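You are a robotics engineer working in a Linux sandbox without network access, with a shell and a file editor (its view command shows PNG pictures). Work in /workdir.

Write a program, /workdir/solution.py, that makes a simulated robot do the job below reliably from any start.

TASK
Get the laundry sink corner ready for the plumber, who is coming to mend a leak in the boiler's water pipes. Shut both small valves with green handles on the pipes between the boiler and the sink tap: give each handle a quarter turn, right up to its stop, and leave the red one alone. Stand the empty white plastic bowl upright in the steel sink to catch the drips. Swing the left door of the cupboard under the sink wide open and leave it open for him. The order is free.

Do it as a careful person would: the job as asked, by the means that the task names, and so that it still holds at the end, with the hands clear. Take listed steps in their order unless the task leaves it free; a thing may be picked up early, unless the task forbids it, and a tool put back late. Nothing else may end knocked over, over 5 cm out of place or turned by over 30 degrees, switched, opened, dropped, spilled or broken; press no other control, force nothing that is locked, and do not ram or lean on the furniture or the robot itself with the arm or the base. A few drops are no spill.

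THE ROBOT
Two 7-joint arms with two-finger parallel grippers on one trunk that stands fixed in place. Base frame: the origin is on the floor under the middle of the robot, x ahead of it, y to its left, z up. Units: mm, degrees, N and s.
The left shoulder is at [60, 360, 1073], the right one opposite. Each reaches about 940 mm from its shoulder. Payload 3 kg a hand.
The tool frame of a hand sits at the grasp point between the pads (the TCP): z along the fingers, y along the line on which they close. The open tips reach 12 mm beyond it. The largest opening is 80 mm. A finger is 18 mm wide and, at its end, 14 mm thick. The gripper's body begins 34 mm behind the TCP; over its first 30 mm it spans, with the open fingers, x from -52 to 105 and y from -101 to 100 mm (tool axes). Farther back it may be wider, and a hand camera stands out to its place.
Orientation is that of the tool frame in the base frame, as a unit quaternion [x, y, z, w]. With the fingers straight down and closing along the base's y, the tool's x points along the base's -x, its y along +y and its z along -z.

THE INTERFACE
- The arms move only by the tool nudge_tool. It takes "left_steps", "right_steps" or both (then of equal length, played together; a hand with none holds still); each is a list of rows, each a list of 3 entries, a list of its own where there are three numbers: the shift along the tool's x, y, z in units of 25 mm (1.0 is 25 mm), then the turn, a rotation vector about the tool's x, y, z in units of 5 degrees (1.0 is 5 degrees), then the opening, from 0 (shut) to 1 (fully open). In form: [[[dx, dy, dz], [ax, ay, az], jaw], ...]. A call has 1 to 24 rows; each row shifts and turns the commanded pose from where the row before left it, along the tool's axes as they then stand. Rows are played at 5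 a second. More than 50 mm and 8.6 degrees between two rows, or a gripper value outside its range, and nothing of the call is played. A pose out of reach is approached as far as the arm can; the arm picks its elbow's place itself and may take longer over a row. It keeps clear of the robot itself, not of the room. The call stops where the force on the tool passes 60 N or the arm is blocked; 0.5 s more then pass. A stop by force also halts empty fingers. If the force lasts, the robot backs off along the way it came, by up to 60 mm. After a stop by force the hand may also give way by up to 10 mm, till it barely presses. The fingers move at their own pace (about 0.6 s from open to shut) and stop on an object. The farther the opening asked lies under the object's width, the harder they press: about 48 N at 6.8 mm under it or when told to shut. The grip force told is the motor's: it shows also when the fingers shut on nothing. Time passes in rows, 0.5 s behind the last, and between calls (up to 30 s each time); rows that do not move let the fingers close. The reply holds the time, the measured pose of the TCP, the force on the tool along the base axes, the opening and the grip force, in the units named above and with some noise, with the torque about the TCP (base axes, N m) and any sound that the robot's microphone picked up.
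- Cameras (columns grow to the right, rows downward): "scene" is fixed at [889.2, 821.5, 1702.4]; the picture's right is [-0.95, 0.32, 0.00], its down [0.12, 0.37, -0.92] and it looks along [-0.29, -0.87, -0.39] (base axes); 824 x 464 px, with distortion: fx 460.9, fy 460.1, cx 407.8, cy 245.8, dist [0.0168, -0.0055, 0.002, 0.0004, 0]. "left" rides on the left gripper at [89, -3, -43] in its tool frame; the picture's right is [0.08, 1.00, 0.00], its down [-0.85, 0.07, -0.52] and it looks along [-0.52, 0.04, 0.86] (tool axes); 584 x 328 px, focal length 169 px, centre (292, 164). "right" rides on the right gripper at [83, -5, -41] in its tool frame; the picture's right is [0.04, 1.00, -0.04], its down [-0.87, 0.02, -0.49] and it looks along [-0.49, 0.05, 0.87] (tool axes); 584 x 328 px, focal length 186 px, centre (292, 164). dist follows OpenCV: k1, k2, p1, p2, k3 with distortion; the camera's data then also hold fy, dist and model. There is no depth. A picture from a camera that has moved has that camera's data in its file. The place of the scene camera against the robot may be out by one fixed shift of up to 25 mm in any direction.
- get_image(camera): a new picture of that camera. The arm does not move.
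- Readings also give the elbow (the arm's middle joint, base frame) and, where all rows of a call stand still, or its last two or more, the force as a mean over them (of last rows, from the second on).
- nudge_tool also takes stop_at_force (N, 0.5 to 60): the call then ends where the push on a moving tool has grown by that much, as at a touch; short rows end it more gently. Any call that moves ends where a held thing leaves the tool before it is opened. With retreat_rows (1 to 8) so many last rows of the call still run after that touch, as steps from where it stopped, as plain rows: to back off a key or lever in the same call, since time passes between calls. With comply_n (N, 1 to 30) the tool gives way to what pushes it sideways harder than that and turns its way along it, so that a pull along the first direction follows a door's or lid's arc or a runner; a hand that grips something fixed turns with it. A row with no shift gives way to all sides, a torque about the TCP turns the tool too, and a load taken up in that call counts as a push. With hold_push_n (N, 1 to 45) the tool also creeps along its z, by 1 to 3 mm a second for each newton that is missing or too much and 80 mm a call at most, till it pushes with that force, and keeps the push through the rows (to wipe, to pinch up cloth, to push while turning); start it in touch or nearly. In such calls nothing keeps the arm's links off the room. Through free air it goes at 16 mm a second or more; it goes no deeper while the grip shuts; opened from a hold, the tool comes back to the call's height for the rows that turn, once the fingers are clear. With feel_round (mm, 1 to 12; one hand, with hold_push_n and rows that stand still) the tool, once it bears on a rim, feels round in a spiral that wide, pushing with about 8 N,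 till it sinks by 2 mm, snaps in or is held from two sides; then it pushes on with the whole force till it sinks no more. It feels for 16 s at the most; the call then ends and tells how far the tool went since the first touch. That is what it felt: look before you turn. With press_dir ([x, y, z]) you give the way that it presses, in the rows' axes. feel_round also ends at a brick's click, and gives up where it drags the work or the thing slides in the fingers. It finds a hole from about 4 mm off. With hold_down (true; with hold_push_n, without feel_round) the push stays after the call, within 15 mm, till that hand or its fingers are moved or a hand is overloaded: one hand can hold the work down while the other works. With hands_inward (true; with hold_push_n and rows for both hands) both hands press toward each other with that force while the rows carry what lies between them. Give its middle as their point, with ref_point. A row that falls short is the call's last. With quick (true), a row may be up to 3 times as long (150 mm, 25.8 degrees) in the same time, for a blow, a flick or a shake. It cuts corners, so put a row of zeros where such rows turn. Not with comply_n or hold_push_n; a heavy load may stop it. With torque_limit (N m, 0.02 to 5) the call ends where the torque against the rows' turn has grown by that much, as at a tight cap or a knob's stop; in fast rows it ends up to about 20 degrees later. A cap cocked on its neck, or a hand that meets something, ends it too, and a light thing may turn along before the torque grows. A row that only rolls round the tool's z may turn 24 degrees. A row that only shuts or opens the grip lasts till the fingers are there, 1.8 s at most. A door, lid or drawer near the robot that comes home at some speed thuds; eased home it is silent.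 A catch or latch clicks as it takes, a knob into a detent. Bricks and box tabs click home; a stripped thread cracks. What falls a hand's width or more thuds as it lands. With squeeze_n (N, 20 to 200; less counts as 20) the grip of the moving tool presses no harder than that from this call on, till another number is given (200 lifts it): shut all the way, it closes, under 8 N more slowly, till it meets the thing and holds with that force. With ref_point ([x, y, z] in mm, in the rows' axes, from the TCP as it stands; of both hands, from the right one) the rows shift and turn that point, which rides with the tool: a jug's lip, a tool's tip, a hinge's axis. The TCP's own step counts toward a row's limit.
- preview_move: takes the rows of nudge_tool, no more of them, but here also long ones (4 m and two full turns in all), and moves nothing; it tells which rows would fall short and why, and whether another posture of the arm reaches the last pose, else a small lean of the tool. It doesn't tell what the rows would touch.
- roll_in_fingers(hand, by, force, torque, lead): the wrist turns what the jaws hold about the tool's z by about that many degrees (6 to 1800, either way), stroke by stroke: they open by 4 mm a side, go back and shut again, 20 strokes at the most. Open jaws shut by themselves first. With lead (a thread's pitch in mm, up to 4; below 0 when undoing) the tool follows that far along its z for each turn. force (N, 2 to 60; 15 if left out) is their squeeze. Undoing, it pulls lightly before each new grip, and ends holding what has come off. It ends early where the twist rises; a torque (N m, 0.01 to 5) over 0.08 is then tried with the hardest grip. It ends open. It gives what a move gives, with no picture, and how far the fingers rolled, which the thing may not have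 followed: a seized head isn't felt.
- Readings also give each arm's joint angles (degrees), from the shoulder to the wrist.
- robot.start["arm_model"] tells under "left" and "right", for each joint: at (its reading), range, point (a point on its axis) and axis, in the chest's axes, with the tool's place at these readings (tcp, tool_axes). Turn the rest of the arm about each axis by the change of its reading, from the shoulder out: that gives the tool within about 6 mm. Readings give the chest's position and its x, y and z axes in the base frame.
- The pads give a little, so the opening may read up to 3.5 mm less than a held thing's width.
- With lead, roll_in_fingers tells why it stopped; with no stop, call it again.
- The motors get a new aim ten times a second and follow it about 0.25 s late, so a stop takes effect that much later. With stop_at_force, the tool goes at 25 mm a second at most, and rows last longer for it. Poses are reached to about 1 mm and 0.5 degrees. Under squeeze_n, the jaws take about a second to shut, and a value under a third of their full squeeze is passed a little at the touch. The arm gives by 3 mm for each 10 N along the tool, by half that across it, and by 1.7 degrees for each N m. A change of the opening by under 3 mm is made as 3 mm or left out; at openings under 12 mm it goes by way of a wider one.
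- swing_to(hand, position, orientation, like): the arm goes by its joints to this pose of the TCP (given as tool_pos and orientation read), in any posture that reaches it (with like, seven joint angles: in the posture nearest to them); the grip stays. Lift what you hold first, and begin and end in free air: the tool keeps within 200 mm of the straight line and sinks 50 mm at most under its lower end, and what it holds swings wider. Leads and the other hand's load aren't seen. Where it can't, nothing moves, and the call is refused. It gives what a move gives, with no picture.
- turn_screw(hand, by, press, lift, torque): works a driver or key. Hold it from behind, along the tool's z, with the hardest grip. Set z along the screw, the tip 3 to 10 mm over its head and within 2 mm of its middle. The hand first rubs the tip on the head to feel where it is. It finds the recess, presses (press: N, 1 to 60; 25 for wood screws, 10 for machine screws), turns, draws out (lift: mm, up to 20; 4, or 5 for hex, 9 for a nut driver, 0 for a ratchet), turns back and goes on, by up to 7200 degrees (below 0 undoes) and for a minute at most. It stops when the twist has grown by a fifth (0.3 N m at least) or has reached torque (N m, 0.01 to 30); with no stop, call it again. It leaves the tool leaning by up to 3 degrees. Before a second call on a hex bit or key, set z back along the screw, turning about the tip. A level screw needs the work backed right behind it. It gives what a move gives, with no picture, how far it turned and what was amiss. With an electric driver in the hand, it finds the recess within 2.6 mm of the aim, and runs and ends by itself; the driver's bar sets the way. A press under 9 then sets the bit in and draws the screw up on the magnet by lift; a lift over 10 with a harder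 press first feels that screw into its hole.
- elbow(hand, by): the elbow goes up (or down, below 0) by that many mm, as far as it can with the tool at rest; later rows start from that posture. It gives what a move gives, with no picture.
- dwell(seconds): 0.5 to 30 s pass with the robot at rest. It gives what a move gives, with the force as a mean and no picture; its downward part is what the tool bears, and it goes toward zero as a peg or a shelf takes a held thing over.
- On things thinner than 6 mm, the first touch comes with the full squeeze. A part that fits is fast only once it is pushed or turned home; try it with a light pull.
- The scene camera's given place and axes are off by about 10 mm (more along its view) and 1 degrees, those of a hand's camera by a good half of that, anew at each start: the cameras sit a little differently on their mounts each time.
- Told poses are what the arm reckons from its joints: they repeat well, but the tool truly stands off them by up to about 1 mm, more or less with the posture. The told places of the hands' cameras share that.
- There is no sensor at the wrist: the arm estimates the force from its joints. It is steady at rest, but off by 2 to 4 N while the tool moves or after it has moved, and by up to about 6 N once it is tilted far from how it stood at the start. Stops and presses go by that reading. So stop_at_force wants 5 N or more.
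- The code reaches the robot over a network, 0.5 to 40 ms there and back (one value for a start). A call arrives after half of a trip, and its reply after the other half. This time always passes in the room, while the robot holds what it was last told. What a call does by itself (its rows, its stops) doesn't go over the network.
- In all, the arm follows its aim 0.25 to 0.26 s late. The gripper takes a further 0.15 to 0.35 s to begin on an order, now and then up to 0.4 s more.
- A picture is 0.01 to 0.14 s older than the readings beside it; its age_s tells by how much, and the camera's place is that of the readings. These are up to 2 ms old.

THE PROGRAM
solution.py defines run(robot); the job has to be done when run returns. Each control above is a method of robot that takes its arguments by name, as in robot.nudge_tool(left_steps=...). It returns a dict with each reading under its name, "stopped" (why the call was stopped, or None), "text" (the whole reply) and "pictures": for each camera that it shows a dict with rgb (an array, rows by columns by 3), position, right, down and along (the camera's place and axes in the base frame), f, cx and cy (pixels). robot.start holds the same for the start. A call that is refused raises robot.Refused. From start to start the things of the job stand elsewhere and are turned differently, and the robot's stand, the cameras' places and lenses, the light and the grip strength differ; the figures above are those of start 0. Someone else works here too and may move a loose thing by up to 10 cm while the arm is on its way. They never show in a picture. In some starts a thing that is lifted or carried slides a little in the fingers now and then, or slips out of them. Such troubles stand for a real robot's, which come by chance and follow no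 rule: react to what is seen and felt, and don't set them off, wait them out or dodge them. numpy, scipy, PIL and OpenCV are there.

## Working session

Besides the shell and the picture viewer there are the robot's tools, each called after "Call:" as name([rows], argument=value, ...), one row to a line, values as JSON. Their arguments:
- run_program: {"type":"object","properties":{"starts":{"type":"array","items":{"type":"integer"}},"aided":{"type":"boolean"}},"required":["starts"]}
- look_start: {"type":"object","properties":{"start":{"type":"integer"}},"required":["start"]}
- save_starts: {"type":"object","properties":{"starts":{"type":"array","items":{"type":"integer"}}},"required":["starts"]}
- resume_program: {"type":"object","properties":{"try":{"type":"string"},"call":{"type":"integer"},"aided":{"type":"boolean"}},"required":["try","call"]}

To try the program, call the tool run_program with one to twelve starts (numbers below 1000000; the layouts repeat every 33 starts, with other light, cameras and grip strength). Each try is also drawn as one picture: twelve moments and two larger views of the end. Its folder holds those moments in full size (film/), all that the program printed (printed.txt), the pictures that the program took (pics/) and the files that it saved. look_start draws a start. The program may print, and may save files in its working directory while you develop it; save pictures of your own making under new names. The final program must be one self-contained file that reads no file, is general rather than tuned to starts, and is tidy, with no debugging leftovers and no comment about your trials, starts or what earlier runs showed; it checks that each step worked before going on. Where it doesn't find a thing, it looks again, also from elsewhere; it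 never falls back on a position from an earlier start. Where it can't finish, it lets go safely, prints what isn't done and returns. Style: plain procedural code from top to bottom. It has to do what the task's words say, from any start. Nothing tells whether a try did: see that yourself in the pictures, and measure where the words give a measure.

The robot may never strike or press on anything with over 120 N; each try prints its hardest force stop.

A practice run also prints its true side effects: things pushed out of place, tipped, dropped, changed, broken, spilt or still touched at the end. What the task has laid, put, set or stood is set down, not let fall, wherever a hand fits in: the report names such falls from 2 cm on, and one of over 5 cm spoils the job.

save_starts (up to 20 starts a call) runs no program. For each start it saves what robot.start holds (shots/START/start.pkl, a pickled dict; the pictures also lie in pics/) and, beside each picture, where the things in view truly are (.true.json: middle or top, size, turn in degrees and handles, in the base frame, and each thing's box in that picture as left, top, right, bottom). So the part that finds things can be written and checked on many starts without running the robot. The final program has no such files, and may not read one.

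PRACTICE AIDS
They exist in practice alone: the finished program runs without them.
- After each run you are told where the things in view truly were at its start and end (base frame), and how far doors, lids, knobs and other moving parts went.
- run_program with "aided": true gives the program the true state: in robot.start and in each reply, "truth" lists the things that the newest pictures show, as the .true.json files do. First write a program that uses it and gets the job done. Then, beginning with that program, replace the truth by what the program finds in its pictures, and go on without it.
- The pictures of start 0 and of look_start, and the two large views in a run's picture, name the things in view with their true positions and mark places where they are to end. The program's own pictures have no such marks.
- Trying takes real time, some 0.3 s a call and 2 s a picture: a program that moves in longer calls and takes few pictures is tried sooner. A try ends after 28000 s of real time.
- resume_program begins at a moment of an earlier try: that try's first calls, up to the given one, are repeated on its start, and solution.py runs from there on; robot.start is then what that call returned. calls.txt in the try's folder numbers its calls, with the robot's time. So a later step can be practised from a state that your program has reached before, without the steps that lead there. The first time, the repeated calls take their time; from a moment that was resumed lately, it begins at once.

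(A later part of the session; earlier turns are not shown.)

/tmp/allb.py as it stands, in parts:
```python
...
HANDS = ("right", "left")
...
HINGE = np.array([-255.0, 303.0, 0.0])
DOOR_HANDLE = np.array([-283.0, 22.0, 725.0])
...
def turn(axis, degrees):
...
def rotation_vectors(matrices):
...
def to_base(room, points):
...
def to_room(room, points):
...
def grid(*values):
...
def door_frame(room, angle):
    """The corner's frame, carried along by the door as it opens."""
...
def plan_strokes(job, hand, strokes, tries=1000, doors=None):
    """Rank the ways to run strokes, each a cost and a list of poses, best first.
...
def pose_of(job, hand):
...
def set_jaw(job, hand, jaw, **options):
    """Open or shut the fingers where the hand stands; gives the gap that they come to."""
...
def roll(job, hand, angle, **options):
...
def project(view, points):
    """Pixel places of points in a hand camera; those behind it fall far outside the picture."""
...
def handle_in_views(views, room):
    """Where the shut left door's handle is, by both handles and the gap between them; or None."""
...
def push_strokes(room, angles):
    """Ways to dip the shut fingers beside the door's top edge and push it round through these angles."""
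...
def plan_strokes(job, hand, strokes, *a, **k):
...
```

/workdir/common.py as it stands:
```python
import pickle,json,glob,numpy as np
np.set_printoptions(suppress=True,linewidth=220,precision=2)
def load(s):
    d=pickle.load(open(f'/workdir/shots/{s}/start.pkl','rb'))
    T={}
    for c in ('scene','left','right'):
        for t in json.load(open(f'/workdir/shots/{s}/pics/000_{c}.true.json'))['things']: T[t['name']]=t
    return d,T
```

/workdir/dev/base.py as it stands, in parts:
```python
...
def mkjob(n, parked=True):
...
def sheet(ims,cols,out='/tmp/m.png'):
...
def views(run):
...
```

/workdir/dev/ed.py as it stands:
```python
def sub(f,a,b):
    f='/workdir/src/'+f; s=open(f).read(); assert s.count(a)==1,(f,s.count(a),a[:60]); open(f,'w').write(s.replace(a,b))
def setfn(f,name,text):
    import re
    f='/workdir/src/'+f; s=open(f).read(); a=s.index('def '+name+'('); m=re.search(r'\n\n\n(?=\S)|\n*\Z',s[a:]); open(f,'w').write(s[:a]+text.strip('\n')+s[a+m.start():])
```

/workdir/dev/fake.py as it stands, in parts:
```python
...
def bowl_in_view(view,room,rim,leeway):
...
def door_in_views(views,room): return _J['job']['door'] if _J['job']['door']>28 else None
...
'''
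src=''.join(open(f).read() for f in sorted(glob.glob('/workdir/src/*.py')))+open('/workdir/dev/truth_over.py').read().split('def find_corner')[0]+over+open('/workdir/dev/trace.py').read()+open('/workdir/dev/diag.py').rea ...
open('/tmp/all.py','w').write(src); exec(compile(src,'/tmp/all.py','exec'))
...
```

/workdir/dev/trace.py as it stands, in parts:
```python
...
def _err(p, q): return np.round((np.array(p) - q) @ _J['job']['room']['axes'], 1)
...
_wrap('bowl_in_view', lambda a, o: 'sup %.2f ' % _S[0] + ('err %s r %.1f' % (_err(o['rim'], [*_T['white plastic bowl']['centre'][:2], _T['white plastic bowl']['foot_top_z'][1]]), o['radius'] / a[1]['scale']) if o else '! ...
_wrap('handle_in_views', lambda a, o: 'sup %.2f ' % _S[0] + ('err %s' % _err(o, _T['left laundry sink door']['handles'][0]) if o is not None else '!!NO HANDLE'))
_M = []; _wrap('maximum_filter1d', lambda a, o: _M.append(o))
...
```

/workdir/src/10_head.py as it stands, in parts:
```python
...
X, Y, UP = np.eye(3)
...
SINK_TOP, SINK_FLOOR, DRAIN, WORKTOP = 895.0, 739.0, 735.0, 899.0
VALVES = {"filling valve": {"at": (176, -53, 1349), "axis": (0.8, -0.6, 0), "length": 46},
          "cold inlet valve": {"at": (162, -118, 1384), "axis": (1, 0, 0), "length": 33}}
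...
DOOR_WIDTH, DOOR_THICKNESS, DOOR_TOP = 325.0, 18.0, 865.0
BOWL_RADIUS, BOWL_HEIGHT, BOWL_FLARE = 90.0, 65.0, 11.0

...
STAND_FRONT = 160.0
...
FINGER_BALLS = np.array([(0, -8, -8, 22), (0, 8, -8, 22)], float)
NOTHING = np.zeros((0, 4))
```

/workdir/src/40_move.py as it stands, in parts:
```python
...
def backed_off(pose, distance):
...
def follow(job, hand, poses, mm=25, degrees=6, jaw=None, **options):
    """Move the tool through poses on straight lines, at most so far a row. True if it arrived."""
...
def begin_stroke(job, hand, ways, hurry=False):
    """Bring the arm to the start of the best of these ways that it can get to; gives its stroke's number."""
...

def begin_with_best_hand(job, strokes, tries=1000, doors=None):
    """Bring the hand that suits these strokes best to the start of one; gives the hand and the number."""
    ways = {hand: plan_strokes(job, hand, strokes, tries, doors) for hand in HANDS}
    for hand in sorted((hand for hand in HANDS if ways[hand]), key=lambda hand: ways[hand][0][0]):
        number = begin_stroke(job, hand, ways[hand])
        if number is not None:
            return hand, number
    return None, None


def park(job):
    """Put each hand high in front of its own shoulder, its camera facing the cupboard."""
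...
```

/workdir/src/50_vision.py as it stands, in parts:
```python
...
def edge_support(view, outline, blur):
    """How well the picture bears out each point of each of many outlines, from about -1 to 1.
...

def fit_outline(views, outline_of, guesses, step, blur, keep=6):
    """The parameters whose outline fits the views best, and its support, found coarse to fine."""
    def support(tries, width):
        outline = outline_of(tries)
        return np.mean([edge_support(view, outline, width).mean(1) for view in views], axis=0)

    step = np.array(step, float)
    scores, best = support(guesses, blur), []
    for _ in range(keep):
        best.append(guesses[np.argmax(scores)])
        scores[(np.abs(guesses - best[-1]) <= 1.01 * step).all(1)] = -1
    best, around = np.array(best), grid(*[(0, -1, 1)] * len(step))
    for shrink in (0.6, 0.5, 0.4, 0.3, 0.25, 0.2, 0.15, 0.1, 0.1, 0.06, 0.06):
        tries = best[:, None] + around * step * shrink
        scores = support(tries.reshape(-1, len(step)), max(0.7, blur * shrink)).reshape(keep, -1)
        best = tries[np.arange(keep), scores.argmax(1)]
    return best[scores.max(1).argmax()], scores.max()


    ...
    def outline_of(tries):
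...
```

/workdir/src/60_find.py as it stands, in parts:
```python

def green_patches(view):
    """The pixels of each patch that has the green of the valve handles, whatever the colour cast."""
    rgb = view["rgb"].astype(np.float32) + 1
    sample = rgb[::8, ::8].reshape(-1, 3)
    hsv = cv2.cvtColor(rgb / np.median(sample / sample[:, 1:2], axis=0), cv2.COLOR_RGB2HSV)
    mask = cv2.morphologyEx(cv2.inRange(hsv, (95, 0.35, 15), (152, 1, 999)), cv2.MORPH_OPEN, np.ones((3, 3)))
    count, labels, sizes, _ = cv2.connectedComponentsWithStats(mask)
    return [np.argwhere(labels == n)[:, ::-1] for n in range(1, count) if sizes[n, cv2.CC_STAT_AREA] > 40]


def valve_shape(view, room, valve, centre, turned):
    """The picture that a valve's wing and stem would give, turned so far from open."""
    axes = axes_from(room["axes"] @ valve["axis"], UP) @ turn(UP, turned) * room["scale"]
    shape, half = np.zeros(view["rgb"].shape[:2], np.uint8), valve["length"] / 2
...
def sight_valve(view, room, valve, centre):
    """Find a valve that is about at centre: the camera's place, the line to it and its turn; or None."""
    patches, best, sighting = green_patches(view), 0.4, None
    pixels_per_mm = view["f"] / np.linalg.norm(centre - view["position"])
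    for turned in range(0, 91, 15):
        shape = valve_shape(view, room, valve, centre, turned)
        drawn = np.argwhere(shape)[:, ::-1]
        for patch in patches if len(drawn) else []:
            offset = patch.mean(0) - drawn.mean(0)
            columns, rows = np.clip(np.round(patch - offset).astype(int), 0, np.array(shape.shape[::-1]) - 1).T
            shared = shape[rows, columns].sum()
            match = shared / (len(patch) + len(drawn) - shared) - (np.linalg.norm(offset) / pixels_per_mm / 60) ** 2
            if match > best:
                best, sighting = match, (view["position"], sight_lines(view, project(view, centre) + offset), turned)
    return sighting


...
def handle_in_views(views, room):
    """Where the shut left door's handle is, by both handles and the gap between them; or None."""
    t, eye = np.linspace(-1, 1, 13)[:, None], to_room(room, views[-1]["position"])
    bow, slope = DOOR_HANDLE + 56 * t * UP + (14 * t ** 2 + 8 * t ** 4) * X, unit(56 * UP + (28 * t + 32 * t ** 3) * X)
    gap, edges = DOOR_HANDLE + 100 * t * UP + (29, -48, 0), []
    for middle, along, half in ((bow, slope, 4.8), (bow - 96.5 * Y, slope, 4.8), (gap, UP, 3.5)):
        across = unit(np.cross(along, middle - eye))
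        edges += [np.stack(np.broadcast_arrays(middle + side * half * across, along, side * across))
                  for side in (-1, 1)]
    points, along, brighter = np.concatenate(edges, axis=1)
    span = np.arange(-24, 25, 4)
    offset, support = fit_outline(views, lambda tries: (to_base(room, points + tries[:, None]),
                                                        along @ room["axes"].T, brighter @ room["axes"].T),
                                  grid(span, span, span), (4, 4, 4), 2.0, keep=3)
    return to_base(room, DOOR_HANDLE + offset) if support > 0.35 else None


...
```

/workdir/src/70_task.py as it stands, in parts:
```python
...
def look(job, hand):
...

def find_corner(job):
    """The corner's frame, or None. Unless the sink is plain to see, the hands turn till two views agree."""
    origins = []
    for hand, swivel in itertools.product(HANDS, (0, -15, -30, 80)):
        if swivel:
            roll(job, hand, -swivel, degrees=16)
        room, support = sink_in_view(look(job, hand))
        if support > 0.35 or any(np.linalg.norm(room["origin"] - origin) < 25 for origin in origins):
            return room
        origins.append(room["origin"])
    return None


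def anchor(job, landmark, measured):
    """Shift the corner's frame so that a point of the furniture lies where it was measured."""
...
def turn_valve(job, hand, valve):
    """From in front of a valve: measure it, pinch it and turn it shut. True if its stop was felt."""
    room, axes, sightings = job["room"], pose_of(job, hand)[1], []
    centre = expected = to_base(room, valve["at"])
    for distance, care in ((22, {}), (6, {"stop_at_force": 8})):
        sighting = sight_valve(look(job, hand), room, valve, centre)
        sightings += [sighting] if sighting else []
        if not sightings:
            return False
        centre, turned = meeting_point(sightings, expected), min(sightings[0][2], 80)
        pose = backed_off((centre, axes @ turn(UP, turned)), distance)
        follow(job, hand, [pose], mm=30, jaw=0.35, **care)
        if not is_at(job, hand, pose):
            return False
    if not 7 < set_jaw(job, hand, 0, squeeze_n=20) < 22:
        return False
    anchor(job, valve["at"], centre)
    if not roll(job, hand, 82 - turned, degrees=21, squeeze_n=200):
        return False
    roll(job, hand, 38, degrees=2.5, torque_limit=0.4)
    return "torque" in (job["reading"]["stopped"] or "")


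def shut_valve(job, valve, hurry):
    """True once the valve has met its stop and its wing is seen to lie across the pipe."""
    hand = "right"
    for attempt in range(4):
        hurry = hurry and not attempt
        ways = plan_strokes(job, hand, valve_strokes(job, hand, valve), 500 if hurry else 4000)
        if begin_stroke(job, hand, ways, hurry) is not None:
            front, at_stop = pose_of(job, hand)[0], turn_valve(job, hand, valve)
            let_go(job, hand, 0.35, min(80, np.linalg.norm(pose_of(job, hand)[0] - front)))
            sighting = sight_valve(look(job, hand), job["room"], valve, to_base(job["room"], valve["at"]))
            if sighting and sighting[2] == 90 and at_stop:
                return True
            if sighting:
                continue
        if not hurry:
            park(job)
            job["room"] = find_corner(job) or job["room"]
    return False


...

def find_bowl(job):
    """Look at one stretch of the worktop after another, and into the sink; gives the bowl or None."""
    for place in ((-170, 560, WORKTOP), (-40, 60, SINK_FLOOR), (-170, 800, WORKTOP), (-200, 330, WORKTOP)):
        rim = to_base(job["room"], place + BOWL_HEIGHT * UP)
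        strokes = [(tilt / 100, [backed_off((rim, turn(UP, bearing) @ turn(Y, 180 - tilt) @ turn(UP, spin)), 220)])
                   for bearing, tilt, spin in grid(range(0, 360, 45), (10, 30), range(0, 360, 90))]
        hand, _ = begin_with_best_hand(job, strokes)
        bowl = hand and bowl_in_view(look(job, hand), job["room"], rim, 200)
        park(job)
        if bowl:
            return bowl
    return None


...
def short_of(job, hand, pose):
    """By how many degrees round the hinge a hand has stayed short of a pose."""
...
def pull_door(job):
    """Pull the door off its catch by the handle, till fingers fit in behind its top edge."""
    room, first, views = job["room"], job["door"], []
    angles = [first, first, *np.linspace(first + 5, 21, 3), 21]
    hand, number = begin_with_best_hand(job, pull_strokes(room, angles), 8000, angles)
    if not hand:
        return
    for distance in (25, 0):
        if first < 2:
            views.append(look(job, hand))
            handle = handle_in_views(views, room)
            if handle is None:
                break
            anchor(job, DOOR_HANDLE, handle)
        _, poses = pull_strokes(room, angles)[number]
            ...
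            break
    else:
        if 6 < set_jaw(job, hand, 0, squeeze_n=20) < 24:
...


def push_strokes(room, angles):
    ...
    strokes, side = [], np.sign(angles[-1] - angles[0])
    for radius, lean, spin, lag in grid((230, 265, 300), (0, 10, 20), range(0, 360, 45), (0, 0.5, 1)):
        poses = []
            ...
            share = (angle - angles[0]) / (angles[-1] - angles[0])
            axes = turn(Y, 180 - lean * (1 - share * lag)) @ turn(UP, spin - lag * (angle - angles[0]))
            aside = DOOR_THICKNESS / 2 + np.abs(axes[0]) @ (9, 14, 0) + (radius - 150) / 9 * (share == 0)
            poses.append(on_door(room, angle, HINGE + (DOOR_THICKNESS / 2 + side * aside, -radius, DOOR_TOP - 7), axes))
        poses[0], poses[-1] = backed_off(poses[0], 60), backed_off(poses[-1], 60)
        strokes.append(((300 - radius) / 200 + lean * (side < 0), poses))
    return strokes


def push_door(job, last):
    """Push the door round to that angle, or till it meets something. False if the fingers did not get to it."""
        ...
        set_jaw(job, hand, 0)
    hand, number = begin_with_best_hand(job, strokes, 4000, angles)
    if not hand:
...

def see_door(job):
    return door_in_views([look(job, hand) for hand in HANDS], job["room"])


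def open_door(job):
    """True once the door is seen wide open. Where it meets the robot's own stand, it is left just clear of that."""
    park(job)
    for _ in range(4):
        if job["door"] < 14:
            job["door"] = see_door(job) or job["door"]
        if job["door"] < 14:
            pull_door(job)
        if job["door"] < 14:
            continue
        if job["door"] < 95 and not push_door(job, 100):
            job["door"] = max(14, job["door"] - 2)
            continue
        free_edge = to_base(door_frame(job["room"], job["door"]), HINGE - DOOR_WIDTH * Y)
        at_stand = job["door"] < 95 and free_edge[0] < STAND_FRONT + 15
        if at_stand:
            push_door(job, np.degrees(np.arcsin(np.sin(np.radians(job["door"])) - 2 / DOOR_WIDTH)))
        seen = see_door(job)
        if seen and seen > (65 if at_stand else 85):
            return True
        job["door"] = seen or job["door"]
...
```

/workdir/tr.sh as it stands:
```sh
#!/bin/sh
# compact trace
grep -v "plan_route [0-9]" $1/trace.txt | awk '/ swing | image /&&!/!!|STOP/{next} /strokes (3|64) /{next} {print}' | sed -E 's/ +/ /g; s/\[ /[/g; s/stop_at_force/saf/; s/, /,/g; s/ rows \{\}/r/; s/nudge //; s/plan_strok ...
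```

View /tmp/m.png

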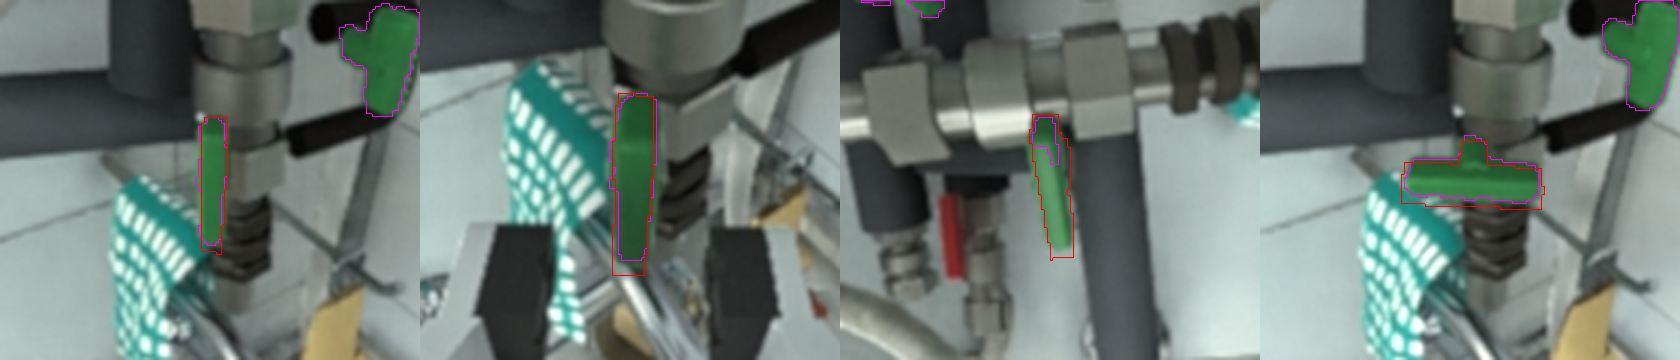

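```bash
cd /workdir && ./tr.sh runs/016_start26 130 | grep -v 'sight_v\|meeting' | head -20;  ./tr.sh runs/016_start31 150 | grep -A100 'strokes 160' | grep -v 'left strokes' | head -11; cat > /tmp/t.py <<'EOF'
exec(open('/workdir/dev/base.py').read())
ims=[]
_fo=fit_outline
def fit_outline(views,of,*a,**k):
    global PTS,OF
    b,s=_fo(views,of,*a,**k); PTS=of(b[None])[0][0]; OF=of; return b,s
for run in ('016_start31','016_start26'):
    V=views(run); L=open('/workdir/runs/'+run+'/trace.txt').read().split('\n'); K=[int(L[i-1].split()[0]) for i,l in enumerate(L) if 'handle_in' in l][:2]
    for k in K:
        v=V[k]; h=handle_in_views([v],v['room']); im=v['rgb'].copy(); tr=to_room(v['room'],v['T']['left laundry sink door']['handles'][0])-DOOR_HANDLE
        print(run,k,'room err',(-tr).round(1),'yaw err %.1f'%np.degrees(rotation_vectors(v['true']['axes'].T@v['room']['axes'])[2]),'scale',v['room']['scale']/v['true']['scale'])
        for P,c in ((PTS,(255,0,0)),(OF(tr[None])[0][0],(0,200,0))):
            for u in project(v,P): cv2.circle(im,tuple(np.int32(np.round(u))),1,c,-1)
        ims.append(im)
sheet(ims,2)
EOF
python3 /tmp/t.py
```

```text
 > sink_in_view sup 0.68 err [-2. 11. 1.] cpu 0.33
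 > right strokes 12 ways 145 best (0.41,0,cost 0.00,move 121,[-4,7,-4,106,-120,40,-52])
2 right t 6.1 q [-5 7 -3 106 -120 40 -52] F [-1 -2 -1] Tz 0.58 gap 80.0 21 rows {quick: True} [90.0,90.0,0.0] 
4 right t 8.5 q [-8 18 -6 90 -119 33 -54] F [1 -3 -3] Tz 0.63 gap 28.0 3r [90.0,90.0,0.0] 
6 right t 10.0 q [-10 22 -6 85 -119 31 -55] F [0 -2 -1] Tz 0.60 gap 28.0 1 rows {saf: 8} [90.0,90.0,0.0] 
7 right t 12.3 q [-10 22 -6 85 -119 31 -54] F [0 0 -1] Tz 0.63 gap 12.0 1 rows {squeeze_n: 20} [90.0,90.0,0.0] 
8 right t 13.7 q [-15 22 1 86 -121 33 26] F [-2 -2 -1] Tz 0.35 gap 12.0 4 rows {squeeze_n: 200} [18.6,90.0,0.0] 
9 right t 16.9 q [-16 22 3 86 -120 33 44] F [1 -4 -1] Tz 0.40 gap 12.0 16 rows {torque_limit: 0.4} [-0.0,90.0,0.0] STOP row 10 the
10 right t 17.8 q [-16 22 3 86 -121 33 45] F [0 -3 0] Tz 0.66 gap 27.8 1r [-0.0,90.0,0.0] 
11 right t 19.1 q [-13 9 4 104 -122 39 49] F [1 -2 -2] Tz 0.54 gap 27.8 4r [-0.0,90.0,0.0] 
 > right strokes 12 ways 101 best (0.76,1,cost 0.00,move 254,[-18,5,-6,103,132,26,-134]) cpu 0.54
26 right t 35.4 q [-23 19 3 84 128 20 -131] F [0 -1 -1] Tz 0.42 gap 27.8 3r [-0.0,90.0,0.0] 
28 right t 36.6 q [-22 22 3 80 128 19 -131] F [1 0 -2] Tz 0.51 gap 27.8 1 rows {saf: 8} [-0.0,90.0,0.0] 
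29 right t 38.7 q [-22 22 3 81 128 19 -131] F [0 0 -2] Tz 0.45 gap 12.0 1 rows {squeeze_n: 20} [-0.0,90.0,0.0] 
30 right t 40.0 q [-34 23 17 80 127 16 -53] F [-3 5 -1] Tz 0.27 gap 12.0 4 rows {squeeze_n: 200} [-0.0,16.1,0.0] 
31 right t 41.8 q [-34 23 18 80 127 16 -46] F [0 -1 -3] Tz 0.65 gap 12.0 16 rows {torque_limit: 0.4} [-0.0,8.6,0.0] STOP row 5 the
32 right t 42.9 q [-34 23 18 80 127 16 -46] F [0 -2 -3] Tz 0.34 gap 27.8 1r [-0.0,8.8,0.0] 
33 right t 45.0 q [-39 8 17 100 132 24 -48] F [0 0 -2] Tz 0.44 gap 27.8 4r [-0.0,8.8,0.0] 
 > right strokes 12 ways 911 best (0.32,1,cost 0.00,move 88,[-26,5,2,104,132,26,-136]) cpu 0.72
40 right t 54.5 q [-34 20 16 84 128 18 -60] F [-1 0 -2] Tz 0.51 gap 27.8 13r [-0.0,8.8,0.0] 
 > right strokes 160 ways 52 best (2.01,153,cost 0.94,move 122,[-29,77,58,142,-91,115,-200]) cpu 1.02
 > handle_in_views sup 0.61 err [20.8 -11.8 2.5]
141 right t 190.8 q [-31 70 52 145 -94 108 -203] F [-1 3 1] Tz -0.32 gap 36.4 2 rows {saf: 12} [-0.0,-0.0,-0.0] 
 > handle_in_views sup 0.56 err [6. -4.4 -8.3]
143 right t 192.1 q [-31 70 52 146 -94 107 -203] F [0 0 1] Tz -0.08 gap 36.4 2 rows {saf: 12} [-0.0,-0.0,-0.0] !!STOP stopped in row 1 (right hand): t
144 right t 192.8 q [-30 70 52 145 -94 108 -202] F [-1 2 1] Tz -0.16 gap 36.4 1r [-0.0,-0.0,-0.0] 
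145 right t 193.7 q [-28 70 55 144 -90 109 -201] F [0 -2 1] Tz -0.10 gap 36.4 2r [-0.0,-0.0,-0.0] 
 > door_in_views seen None felt 0.0 sup 0.05
 > right strokes 160 ways 29 best (1.89,149,cost 1.02,move 110,[-3,61,41,140,-80,98,-197]) cpu 0.89
 > handle_in_views sup 0.59 err [19.2 -8.1 -0.3]
163 right t 220.6 q [-6 59 39 142 -85 97 -198] F [1 0 0] Tz -0.20 gap 36.4 2 rows {saf: 12} [-0.0,-0.0,-0.0] 
016_start31 140 room err [2.  1.7 0.2] yaw err -0.3 scale 1.0005508826791378
016_start31 142 room err [ 22.4 -12.7   2.7] yaw err -0.3 scale 1.0005508826791378
016_start26 98 room err [-1.6 -1.9 -1.1] yaw err 0.3 scale 1.0034942701665481
016_start26 100 room err [ 8.8 -5.9  3.7] yaw err 0.3 scale 1.0034942701665481
```

View /tmp/m.png

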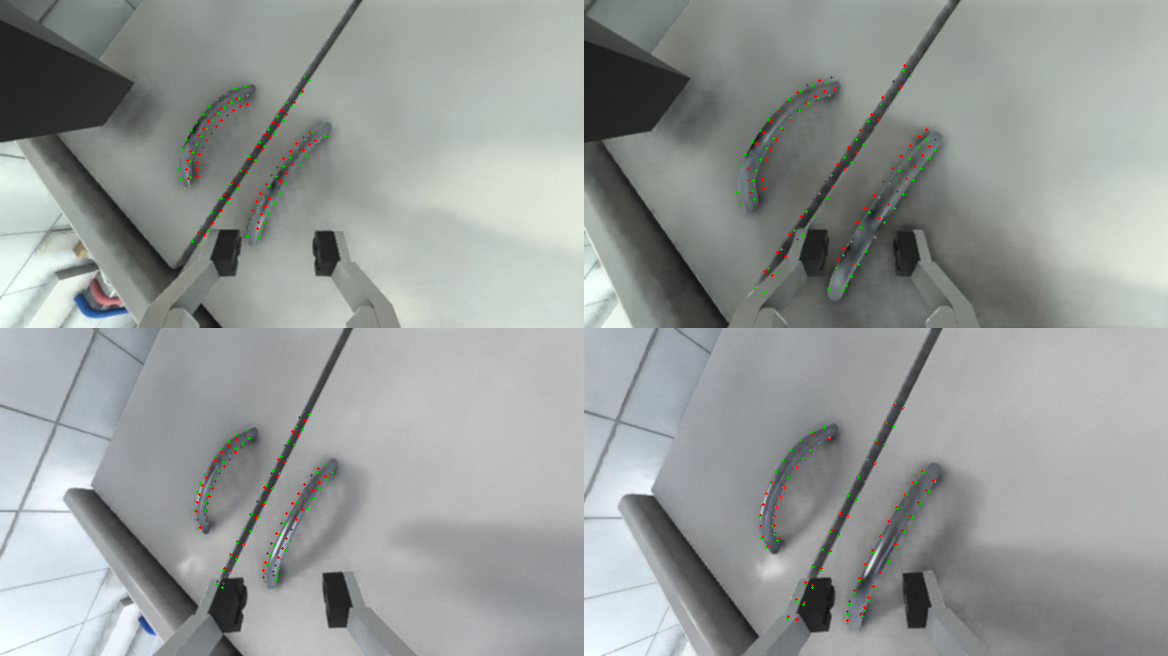

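```bash
cd /workdir && python3 - <<'EOF'
exec(open('/workdir/dev/ed.py').read())
setfn('60_find.py','green_patches','''
def green_patches(view):
    """The pixels of each patch that has the green of the valve handles, whatever the colour cast or glare."""
    rgb, patches = view["rgb"].astype(np.float32) + 1, []
    sample = rgb[::8, ::8].reshape(-1, 3)
    hsv = cv2.cvtColor(rgb / np.median(sample / sample[:, 1:2], axis=0), cv2.COLOR_RGB2HSV)
    for saturation in (0.35, 0.2):
        mask = cv2.inRange(hsv, (95, saturation, 15), (152, 1, 999))
        count, labels = cv2.connectedComponents(cv2.morphologyEx(mask, cv2.MORPH_OPEN, np.ones((3, 3))))
        pixels, labels = np.argwhere(labels)[:, ::-1], labels[labels > 0]
        patches += [pixels[labels == n] for n in range(1, count)]
    return [patch for patch in patches if len(patch) > 40]
''')
sub('60_find.py','for turned in range(0, 91, 15):','for turned in range(0, 91, 10):')
sub('50_vision.py','''def fit_outline(views, outline_of, guesses, step, blur, keep=6):
    """The parameters whose outline fits the views best, and its support, found coarse to fine."""
    def support(tries, width):
        outline = outline_of(tries)
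        return np.mean([edge_support(view, outline, width).mean(1) for view in views], axis=0)
''','''def fit_outline(views, outline_of, guesses, step, blur, keep=6, doubt=0):
    """The parameters whose outline fits the views best, and its support, found coarse to fine.

    With doubt, parameters lose support by the square of their distance from zero.
    """
    def support(tries, width):
        outline = outline_of(tries)
        seen = np.mean([edge_support(view, outline, width).mean(1) for view in views], axis=0)
        return seen - doubt * (tries ** 2).sum(1)
''')
sub('60_find.py','''    span = np.arange(-24, 25, 4)''','''    span = np.arange(-21, 22, 3)''')
sub('60_find.py','(4, 4, 4), 2.0, keep=3)','(3, 3, 3), 1.4, doubt=0.0006)')
sub('60_find.py','if support > 0.35 else None','if support > 0.25 else None')
sub('70_task.py','''    if not 7 < set_jaw(job, hand, 0, squeeze_n=20) < 22:
        return False
    anchor(job, valve["at"], centre)
    if not roll(job, hand, 82 - turned, degrees=21, squeeze_n=200):
        return False
    roll(job, hand, 38, degrees=2.5, torque_limit=0.4)
    return "torque" in (job["reading"]["stopped"] or "")
''','''    roll(job, hand, 1, degrees=0.3, jaw=0, squeeze_n=20)
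    if not roll(job, hand, 85 - turned, degrees=22, squeeze_n=200) or job["reading"][hand + "_finger_gap"] < 7:
        return False
    anchor(job, valve["at"], centre)
    for _ in range(3):
        roll(job, hand, 30, degrees=2.6, torque_limit=0.4)
        if np.degrees(rotation_vectors(axes.T @ pose_of(job, hand)[1])[2]) > 90 + PAD_TWIST:
            return True
    return False
''')
sub('70_task.py','pinch it and turn it shut. True if its stop was felt.','pinch it and turn it up to its stop. True if it went all the way.')
sub('10_head.py','NOTHING = np.zeros((0, 4))','NOTHING = np.zeros((0, 4))\nPAD_TWIST = 7.0  # how far the pads twist on a handle that stands at its stop')
sub('70_task.py','''    hand = "right"
    for attempt''','''    hand = "right"
    job["jaw"][hand] = 0.35
    for attempt''')
sub('70_task.py','''    for radius, lean, spin, lag in grid((230, 265, 300), (0, 10, 20), range(0, 360, 45), (0, 0.5, 1)):''','''    for radius, lean, tilt, spin, lag in grid((230, 265, 300), (0, 15), (-25, 0, 25), range(0, 360, 45), (0, 0.5, 1)):''')
sub('70_task.py','''            axes = turn(Y, 180 - lean * (1 - share * lag)) @ turn(UP, spin - lag * (angle - angles[0]))
''','''            axes = turn(X, tilt) @ turn(Y, 180 - lean * (1 - share * lag)) @ turn(UP, spin - lag * (angle - angles[0]))
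''')
sub('70_task.py','(300 - radius) / 200 + lean * (side < 0)','(300 - radius) / 200 + abs(tilt) / 80 + lean * (side < 0)')
sub('70_task.py','strokes, 4000, angles)','strokes, 8000, angles)')
s=open('/workdir/dev/trace.py').read()
s=s.replace("'err %s' % _err(o, _T['left laundry sink door']['handles'][0])","'err %s prior %s' % (_err(o, _T['left laundry sink door']['handles'][0]), _err(to_base(a[1], DOOR_HANDLE), _T['left laundry sink door']['handles'][0]))")
open('/workdir/dev/trace.py','w').write(s)
EOF
cat > /tmp/t.py <<'EOF'
exec(open('/workdir/dev/base.py').read())
for run in ('016_start31','016_start26','016_start25','016_start29'):
    V=views(run); L=open('/workdir/runs/'+run+'/trace.txt').read().split('\n'); K=[int(L[i-1].split()[0]) for i,l in enumerate(L) if 'handle_in' in l]
    room=V[K[0]]['room']; tr=np.array(V[K[0]]['T']['left laundry sink door']['handles'][0]); e=lambda p:((p-tr)@room['axes']).round(1)
    for a,b in zip(K[::2],K[1::2]): print(run,'prior',e(to_base(room,DOOR_HANDLE)),e(handle_in_views([V[a]],room)),e(handle_in_views([V[a],V[b]],room)))
    K=[int(L[i-1].split()[0]) for i,l in enumerate(L) if 'sight_valve' in l]; o=[]
    for k in K:
        v=V[k]; nm=min(VALVES,key=lambda n:np.linalg.norm(np.cross(to_base(v['true'],VALVES[n]['at'])-v['pose'][0],v['pose'][1][:,2]))); t=time.process_time()
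        s=sight_valve(v,v['room'],VALVES[nm],to_base(v['room'],VALVES[nm]['at'])); o.append('%d:%s'%(round(90-[x for n,x in v['T'].items() if nm in n][0]['now']),s and s[2]))
    print('  ',' '.join(o),'%.3f'%(time.process_time()-t))
EOF
python3 /tmp/t.py & python3 dev/fake.py 10,11,15,20,26 | grep -v ==; wait; python3 dev/fsum.py 10,11,15,20,26
```

```text
016_start31 prior [1.9 1.5 0.2] [ 1.3 -2.4  6.3] [ 3.2 -3.6 -0.3]
016_start31 prior [1.9 1.5 0.2] [ 1.2 -1.7  4.7] [-0.2 -0.7  3.3]
016_start31 prior [1.9 1.5 0.2] [ 5.  -4.8 -0.8] [ 3.8 -3.6 -0.5]
   0:0 0:0 90:90 90:90 90:90 90:90 90:90 90:90 90:90 90:90 90:90 90:90 0:0 0:0 90:90 0.011
016_start26 prior [-1.5 -1.8 -1. ] [ 2.6 -1.  -0.3] [ 2.2 -1.2 -0.2]
   0:0 0:0 90:90 0:0 0:0 81:80 81:80 81:80 90:90 0.012
016_start25 prior [-4.8 -1.8 -4.8] [ 1.1  1.2 -2.2] [ 1.3  1.2 -1.3]
   0:0 0:0 90:90 0:0 0:0 90:90 0.012
016_start29 prior [-5.4  0.5 -3.6] [ 0.5  0.1 -0.1] [ 0.9  0.1 -0.4]
   0:0 0:0 90:90 0:0 0:0 90:90 0.011
10 r12:0.41/0.0 r12:0.70/0.0 r480:0.23/0.0 l480:- r160:0.95/0.4 l160:2.88/0.7 r432:1.39/0.3 l432:0.89/0.3 t1 10.5
11 r12:0.39/0.0 r12:0.63/0.0 r480:0.22/0.0 l480:- r160:1.02/0.4 l160:- r432:1.55/0.3 l432:- t1 10.5
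15 r12:0.37/0.0 r12:0.58/0.0 r480:0.30/0.0 l480:- r160:0.95/0.4 l160:- r432:1.55/0.3 l432:- t1 10.5
20 r12:0.40/0.0 r12:0.48/0.0 r480:0.23/0.0 l480:- r160:0.73/0.1 l160:- r432:2.45/0.3 l432:- t1 10.8
26 r12:0.41/0.0 r12:0.78/0.0 r480:0.24/0.0 l480:- r160:1.46/0.9 l160:- r432:2.62/0.3 l432:- t1 11.9
```

```bash
cd /workdir && cat > /tmp/t.py <<'EOF'
exec(open('/workdir/dev/base.py').read())
G=grid((230, 265, 300), (0, 15), (-25, 0, 25), range(0, 360, 45), (0, 0.5, 1))
for n in map(int,sys.argv[1].split(',')):
    job=mkjob(n); print(n,'hinge',to_base(job['room'],HINGE).round())
    for a,b in ((21,100),(21,50),(50,100),(21,65),(65,100)):
        A=[a,*np.linspace(a,b,8),b]; S=push_strokes(job['room'],A); job['door']=a; o=[]
        for h in HANDS:
            W=plan_strokes(job,h,S,8000,A); o.append('%s %d %s'%(h,len(W),W and ('%.2f'%W[0][0],G[W[0][1]].tolist(),W[0][2].round().astype(int).tolist())))
        print('  ',a,b,*o)
EOF
python3 /tmp/t.py 26,11 > /tmp/a.txt & python3 /tmp/t.py 20 > /tmp/b.txt; wait; cat /tmp/a.txt /tmp/b.txt
```

```text
26 hinge [ 471. -228.    1.]
   21 100 right 0 [] left 0 []
   21 50 right 11 ('1.84', [265.0, 15.0, 0.0, 45.0, 0.5], [-86, -42, 94, 165, 95, 32, -6]) left 0 []
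   50 100 right 235 ('1.58', [265.0, 0.0, -25.0, 225.0, 0.5], [77, -62, -89, 161, -71, 88, -26]) left 1039 ('0.56', [265.0, 15.0, 0.0, 90.0, 1.0], [35, 73, 64, 74, -77, 61, -39])
   21 65 right 5 ('1.44', [265.0, 15.0, 0.0, 45.0, 0.0], [-88, -28, 94, 165, 90, 19, -7]) left 0 []
   65 100 right 361 ('1.34', [230.0, 15.0, -25.0, 45.0, 0.5], [96, -70, -90, 160, -72, 98, -174]) left 894 ('0.46', [265.0, 15.0, 0.0, 45.0, 1.0], [41, 49, 38, 95, -49, 37, -11])
11 hinge [ 520. -237.   -4.]
   21 100 right 66 ('1.69', [230.0, 15.0, 0.0, 135.0, 0.0], [75, -30, -100, 155, -86, 28, -150]) left 0 []
   21 50 right 215 ('1.27', [300.0, 15.0, 0.0, 270.0, 1.0], [55, -82, -96, 157, -105, 73, -30]) left 0 []
   50 100 right 550 ('1.18', [265.0, 0.0, -25.0, 225.0, 0.5], [83, -62, -91, 152, -70, 89, -31]) left 1649 ('0.47', [265.0, 15.0, 0.0, 0.0, 0.0], [58, 58, 20, 67, -29, 45, 32])
   21 65 right 75 ('1.60', [265.0, 15.0, 0.0, 135.0, 0.0], [-114, -13, 113, 158, 65, 6, 95]) left 0 []
   65 100 right 725 ('1.05', [230.0, 0.0, -25.0, 45.0, 0.5], [-75, -63, 94, 153, 57, 76, 76]) left 1562 ('0.33', [300.0, 15.0, 0.0, 90.0, 1.0], [35, 62, 52, 84, -63, 49, -53])
20 hinge [ 486. -235.   10.]
   21 100 right 3 ('2.30', [300.0, 15.0, -25.0, 270.0, 0.0], [74, -47, -92, 155, -98, 68, -20]) left 0 []
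   21 50 right 134 ('1.21', [300.0, 15.0, 0.0, 135.0, 0.0], [65, -20, -101, 157, -72, 14, -178]) left 0 []
   50 100 right 247 ('1.47', [265.0, 0.0, -25.0, 225.0, 0.5], [78, -69, -88, 155, -76, 96, -37]) left 1592 ('0.64', [230.0, 15.0, 0.0, 0.0, 0.0], [60, 57, 15, 67, -26, 46, 38])
   21 65 right 14 ('1.94', [265.0, 15.0, 0.0, 90.0, 0.0], [82, 29, -83, 157, 82, 24, 32]) left 0 []
   65 100 right 395 ('1.30', [230.0, 0.0, -25.0, 45.0, 0.5], [-71, -46, 89, 159, 43, 61, 78]) left 1250 ('0.52', [265.0, 15.0, 0.0, 45.0, 1.0], [38, 62, 51, 79, -61, 51, -3])
```

```bash
cd /workdir && python3 - <<'EOF'
exec(open('/workdir/dev/ed.py').read())
sub('70_task.py','''    for radius, lean, tilt, spin, lag in grid((230, 265, 300), (0, 15), (-25, 0, 25), range(0, 360, 45), (0, 0.5, 1)):''','''    for radius, lean, spin, lag in grid((230, 265, 300), (0, 10, 20), range(0, 360, 30), (0, 0.5, 1)):''')
sub('70_task.py','turn(X, tilt) @ turn(Y, 180 - lean','turn(Y, 180 - lean')
sub('70_task.py',' + abs(tilt) / 80','')
EOF
sed -i 's/^G=.*/G=grid((230, 265, 300), (0, 10, 20), range(0, 360, 30), (0, 0.5, 1))/; s/in ((21,100).*/in ((21,100),(21,38),(38,100),(21,45),(45,100)):/; s/,W\[0\]\[2\].round().astype(int).tolist()//' /tmp/t.py; python3 /tmp/t.py 26,11 > /tmp/a.txt & python3 /tmp/t.py 20,15 > /tmp/b.txt; wait; cat /tmp/a.txt /tmp/b.txt
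```

```text
26 hinge [ 471. -228.    1.]
   21 100 right 2 ('2.67', [230.0, 10.0, 30.0, 1.0]) left 0 []
   21 38 right 342 ('1.06', [300.0, 20.0, 300.0, 0.5]) left 0 []
   38 100 right 1 ('2.39', [265.0, 20.0, 240.0, 0.5]) left 1857 ('0.56', [265.0, 20.0, 90.0, 0.5])
   21 45 right 122 ('1.52', [265.0, 10.0, 150.0, 0.0]) left 0 []
   45 100 right 5 ('2.49', [230.0, 0.0, 120.0, 1.0]) left 1635 ('0.50', [265.0, 20.0, 60.0, 1.0])
11 hinge [ 520. -237.   -4.]
   21 100 right 168 ('1.47', [230.0, 20.0, 150.0, 0.5]) left 0 []
   21 38 right 1121 ('0.60', [300.0, 20.0, 270.0, 1.0]) left 0 []
   38 100 right 365 ('1.26', [230.0, 20.0, 240.0, 0.0]) left 1571 ('0.99', [230.0, 20.0, 0.0, 0.0])
   21 45 right 675 ('0.97', [300.0, 20.0, 300.0, 1.0]) left 0 []
   45 100 right 426 ('1.30', [230.0, 10.0, 270.0, 0.0]) left 1610 ('0.49', [265.0, 20.0, 0.0, 1.0])
20 hinge [ 486. -235.   10.]
   21 100 right 2 ('2.73', [230.0, 10.0, 150.0, 0.5]) left 0 []
   21 38 right 852 ('0.57', [300.0, 20.0, 270.0, 1.0]) left 0 []
   38 100 right 9 ('2.13', [230.0, 10.0, 90.0, 1.0]) left 0 []
   21 45 right 506 ('0.92', [300.0, 20.0, 270.0, 1.0]) left 0 []
   45 100 right 1 ('2.43', [230.0, 10.0, 150.0, 1.0]) left 1361 ('0.65', [230.0, 20.0, 0.0, 0.5])
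15 hinge [ 500. -238.   -4.]
   21 100 right 92 ('1.54', [230.0, 20.0, 120.0, 0.0]) left 0 []
   21 38 right 1734 ('0.46', [300.0, 20.0, 270.0, 1.0]) left 0 []
   38 100 right 149 ('1.34', [230.0, 20.0, 240.0, 0.0]) left 0 []
   21 45 right 1517 ('0.70', [300.0, 20.0, 270.0, 1.0]) left 0 []
   45 100 right 189 ('1.34', [230.0, 20.0, 240.0, 0.0]) left 2790 ('0.80', [230.0, 20.0, 0.0, 1.0])
```

```bash
cd /workdir && python3 - <<'EOF'
exec(open('/workdir/dev/ed.py').read())
setfn('40_move.py','begin_with_best_hand','''
def begin_with_best_hand(job, strokes, tries=1000, doors=None, most=np.inf):
    """Bring the best hand to the start of one of these strokes, at no cost over most; gives hand and number."""
    ways = {hand: [way for way in plan_strokes(job, hand, strokes, tries, doors) if way[0] < most] for hand in HANDS}
    for hand in sorted((hand for hand in HANDS if ways[hand]), key=lambda hand: ways[hand][0][0]):
        number = begin_stroke(job, hand, ways[hand])
        if number is not None:
            return hand, number
        park(job)
    return None, None
''')
sub('70_task.py','''def find_corner(job):''','''def look_from_above(job, point):
    """A view of a point from close above it, or from where a hand rests if none gets there."""
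    strokes = [(tilt / 100, [backed_off((point, turn(UP, bearing) @ turn(Y, 180 - tilt) @ turn(UP, spin)), 220)])
               for bearing, tilt, spin in grid(range(0, 360, 45), (10, 30), range(0, 360, 90))]
    hand, _ = begin_with_best_hand(job, strokes)
    view = look(job, hand or "right")
    park(job)
    return view


def find_corner(job):''')
setfn('70_task.py','find_bowl','''
def find_bowl(job):
    """Look at one stretch of the worktop after another, and into the sink; gives the bowl or None."""
    for place in ((-170, 560, WORKTOP), (-40, 60, SINK_FLOOR), (-170, 760, WORKTOP), (-200, 380, WORKTOP)):
        rim = to_base(job["room"], place + BOWL_HEIGHT * UP)
        bowl = bowl_in_view(look_from_above(job, rim), job["room"], rim, 200)
        if bowl:
            return bowl
    return None
''')
setfn('70_task.py','push_door','''
def push_door(job, last, most=np.inf):
    """Push the door round to that angle, or till it meets something. False if no hand can do that."""
    angles = [job["door"], *np.linspace(job["door"], last, 8), last]
    strokes = push_strokes(job["room"], angles)
    hand, number = begin_with_best_hand(job, strokes, 8000, angles, most)
    if not hand:
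        return False
    _, (above, beside, *arc, _) = strokes[number]
    set_jaw(job, hand, 0)
    if follow(job, hand, [backed_off(beside, 35)]) and follow(job, hand, [beside], mm=3, stop_at_force=10):
        follow(job, hand, arc, mm=15, degrees=3, stop_at_force=15)
        job["door"] = last - short_of(job, hand, arc[-1])
        above = backed_off(pose_of(job, hand), 60)
    else:
        job["door"] -= 2 * np.sign(last - job["door"])  # the fingers landed on the door's edge
    follow(job, hand, [above])
    park(job)
    return True
''')
setfn('70_task.py','see_door','''
def see_door(job):
    """The door's angle from where the hands rest, or from above if it ought to be seen; None if nearly shut."""
    room = job["room"]
    seen = door_in_views([look(job, hand) for hand in HANDS], room)
    if not seen and job["door"] > 60:
        seen = door_in_views([look_from_above(job, to_base(door_frame(room, 55), DOOR_HANDLE + 100 * UP))], room)
    return seen
''')
setfn('70_task.py','open_door','''
def open_door(job):
    """True once the door is seen wide open. Where it meets the robot's own stand, it is left just clear of that."""
    park(job)
    for _ in range(10):
        seen = see_door(job)
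        if seen and seen > 85:
            return True
        if (seen and seen > 45 and abs(seen - job["door"]) > 6) or job["door"] > 95:
            job["door"] = seen or DOOR_AJAR
        if job["door"] < DOOR_AJAR - 8:
            pull_door(job)
        elif not push_door(job, DOOR_WIDE, most=1.2):
            push_door(job, min(job["door"] + 17, DOOR_WIDE))
        free_edge = to_base(door_frame(job["room"], job["door"]), HINGE - DOOR_WIDTH * Y)
        if 60 < job["door"] < 90 and free_edge[0] < STAND_FRONT + 10:
            push_door(job, np.degrees(np.arcsin(np.sin(np.radians(job["door"])) - 1.3 / DOOR_WIDTH)))
            return (see_door(job) or 0) > 60
    return False
''')
sub('70_task.py','np.linspace(first + 5, 21, 3), 21]','np.linspace(first + 5, DOOR_AJAR, 3), DOOR_AJAR]')
sub('10_head.py','BOWL_RADIUS,','DOOR_AJAR, DOOR_WIDE = 21.0, 100.0\nBOWL_RADIUS,')
EOF
python3 dev/fake.py 20,26 | grep -v ==; python3 dev/fsum.py 20,26; ./mk.sh dev/trace.py
```

```text
20 r12:0.40/0.0 r12:0.48/0.0 r480:0.23/0.0 l480:- r160:0.73/0.1 l160:- r324:2.47/0.3 l324:- r324:0.49/0.0 l324:- r324:2.40/0.3 l324:- r324:1.19/0.3 l324:- r324:1.95/0.3 l324:0.68/0.3 t1 10.8
26 r12:0.41/0.0 r12:0.78/0.0 r480:0.24/0.0 l480:- r160:1.46/0.9 l160:- r324:2.42/0.3 l324:- r324:1.00/0.1 l324:- r324:2.14/0.1 l324:0.57/0.1 t1 11.9
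1041 solution.py
```

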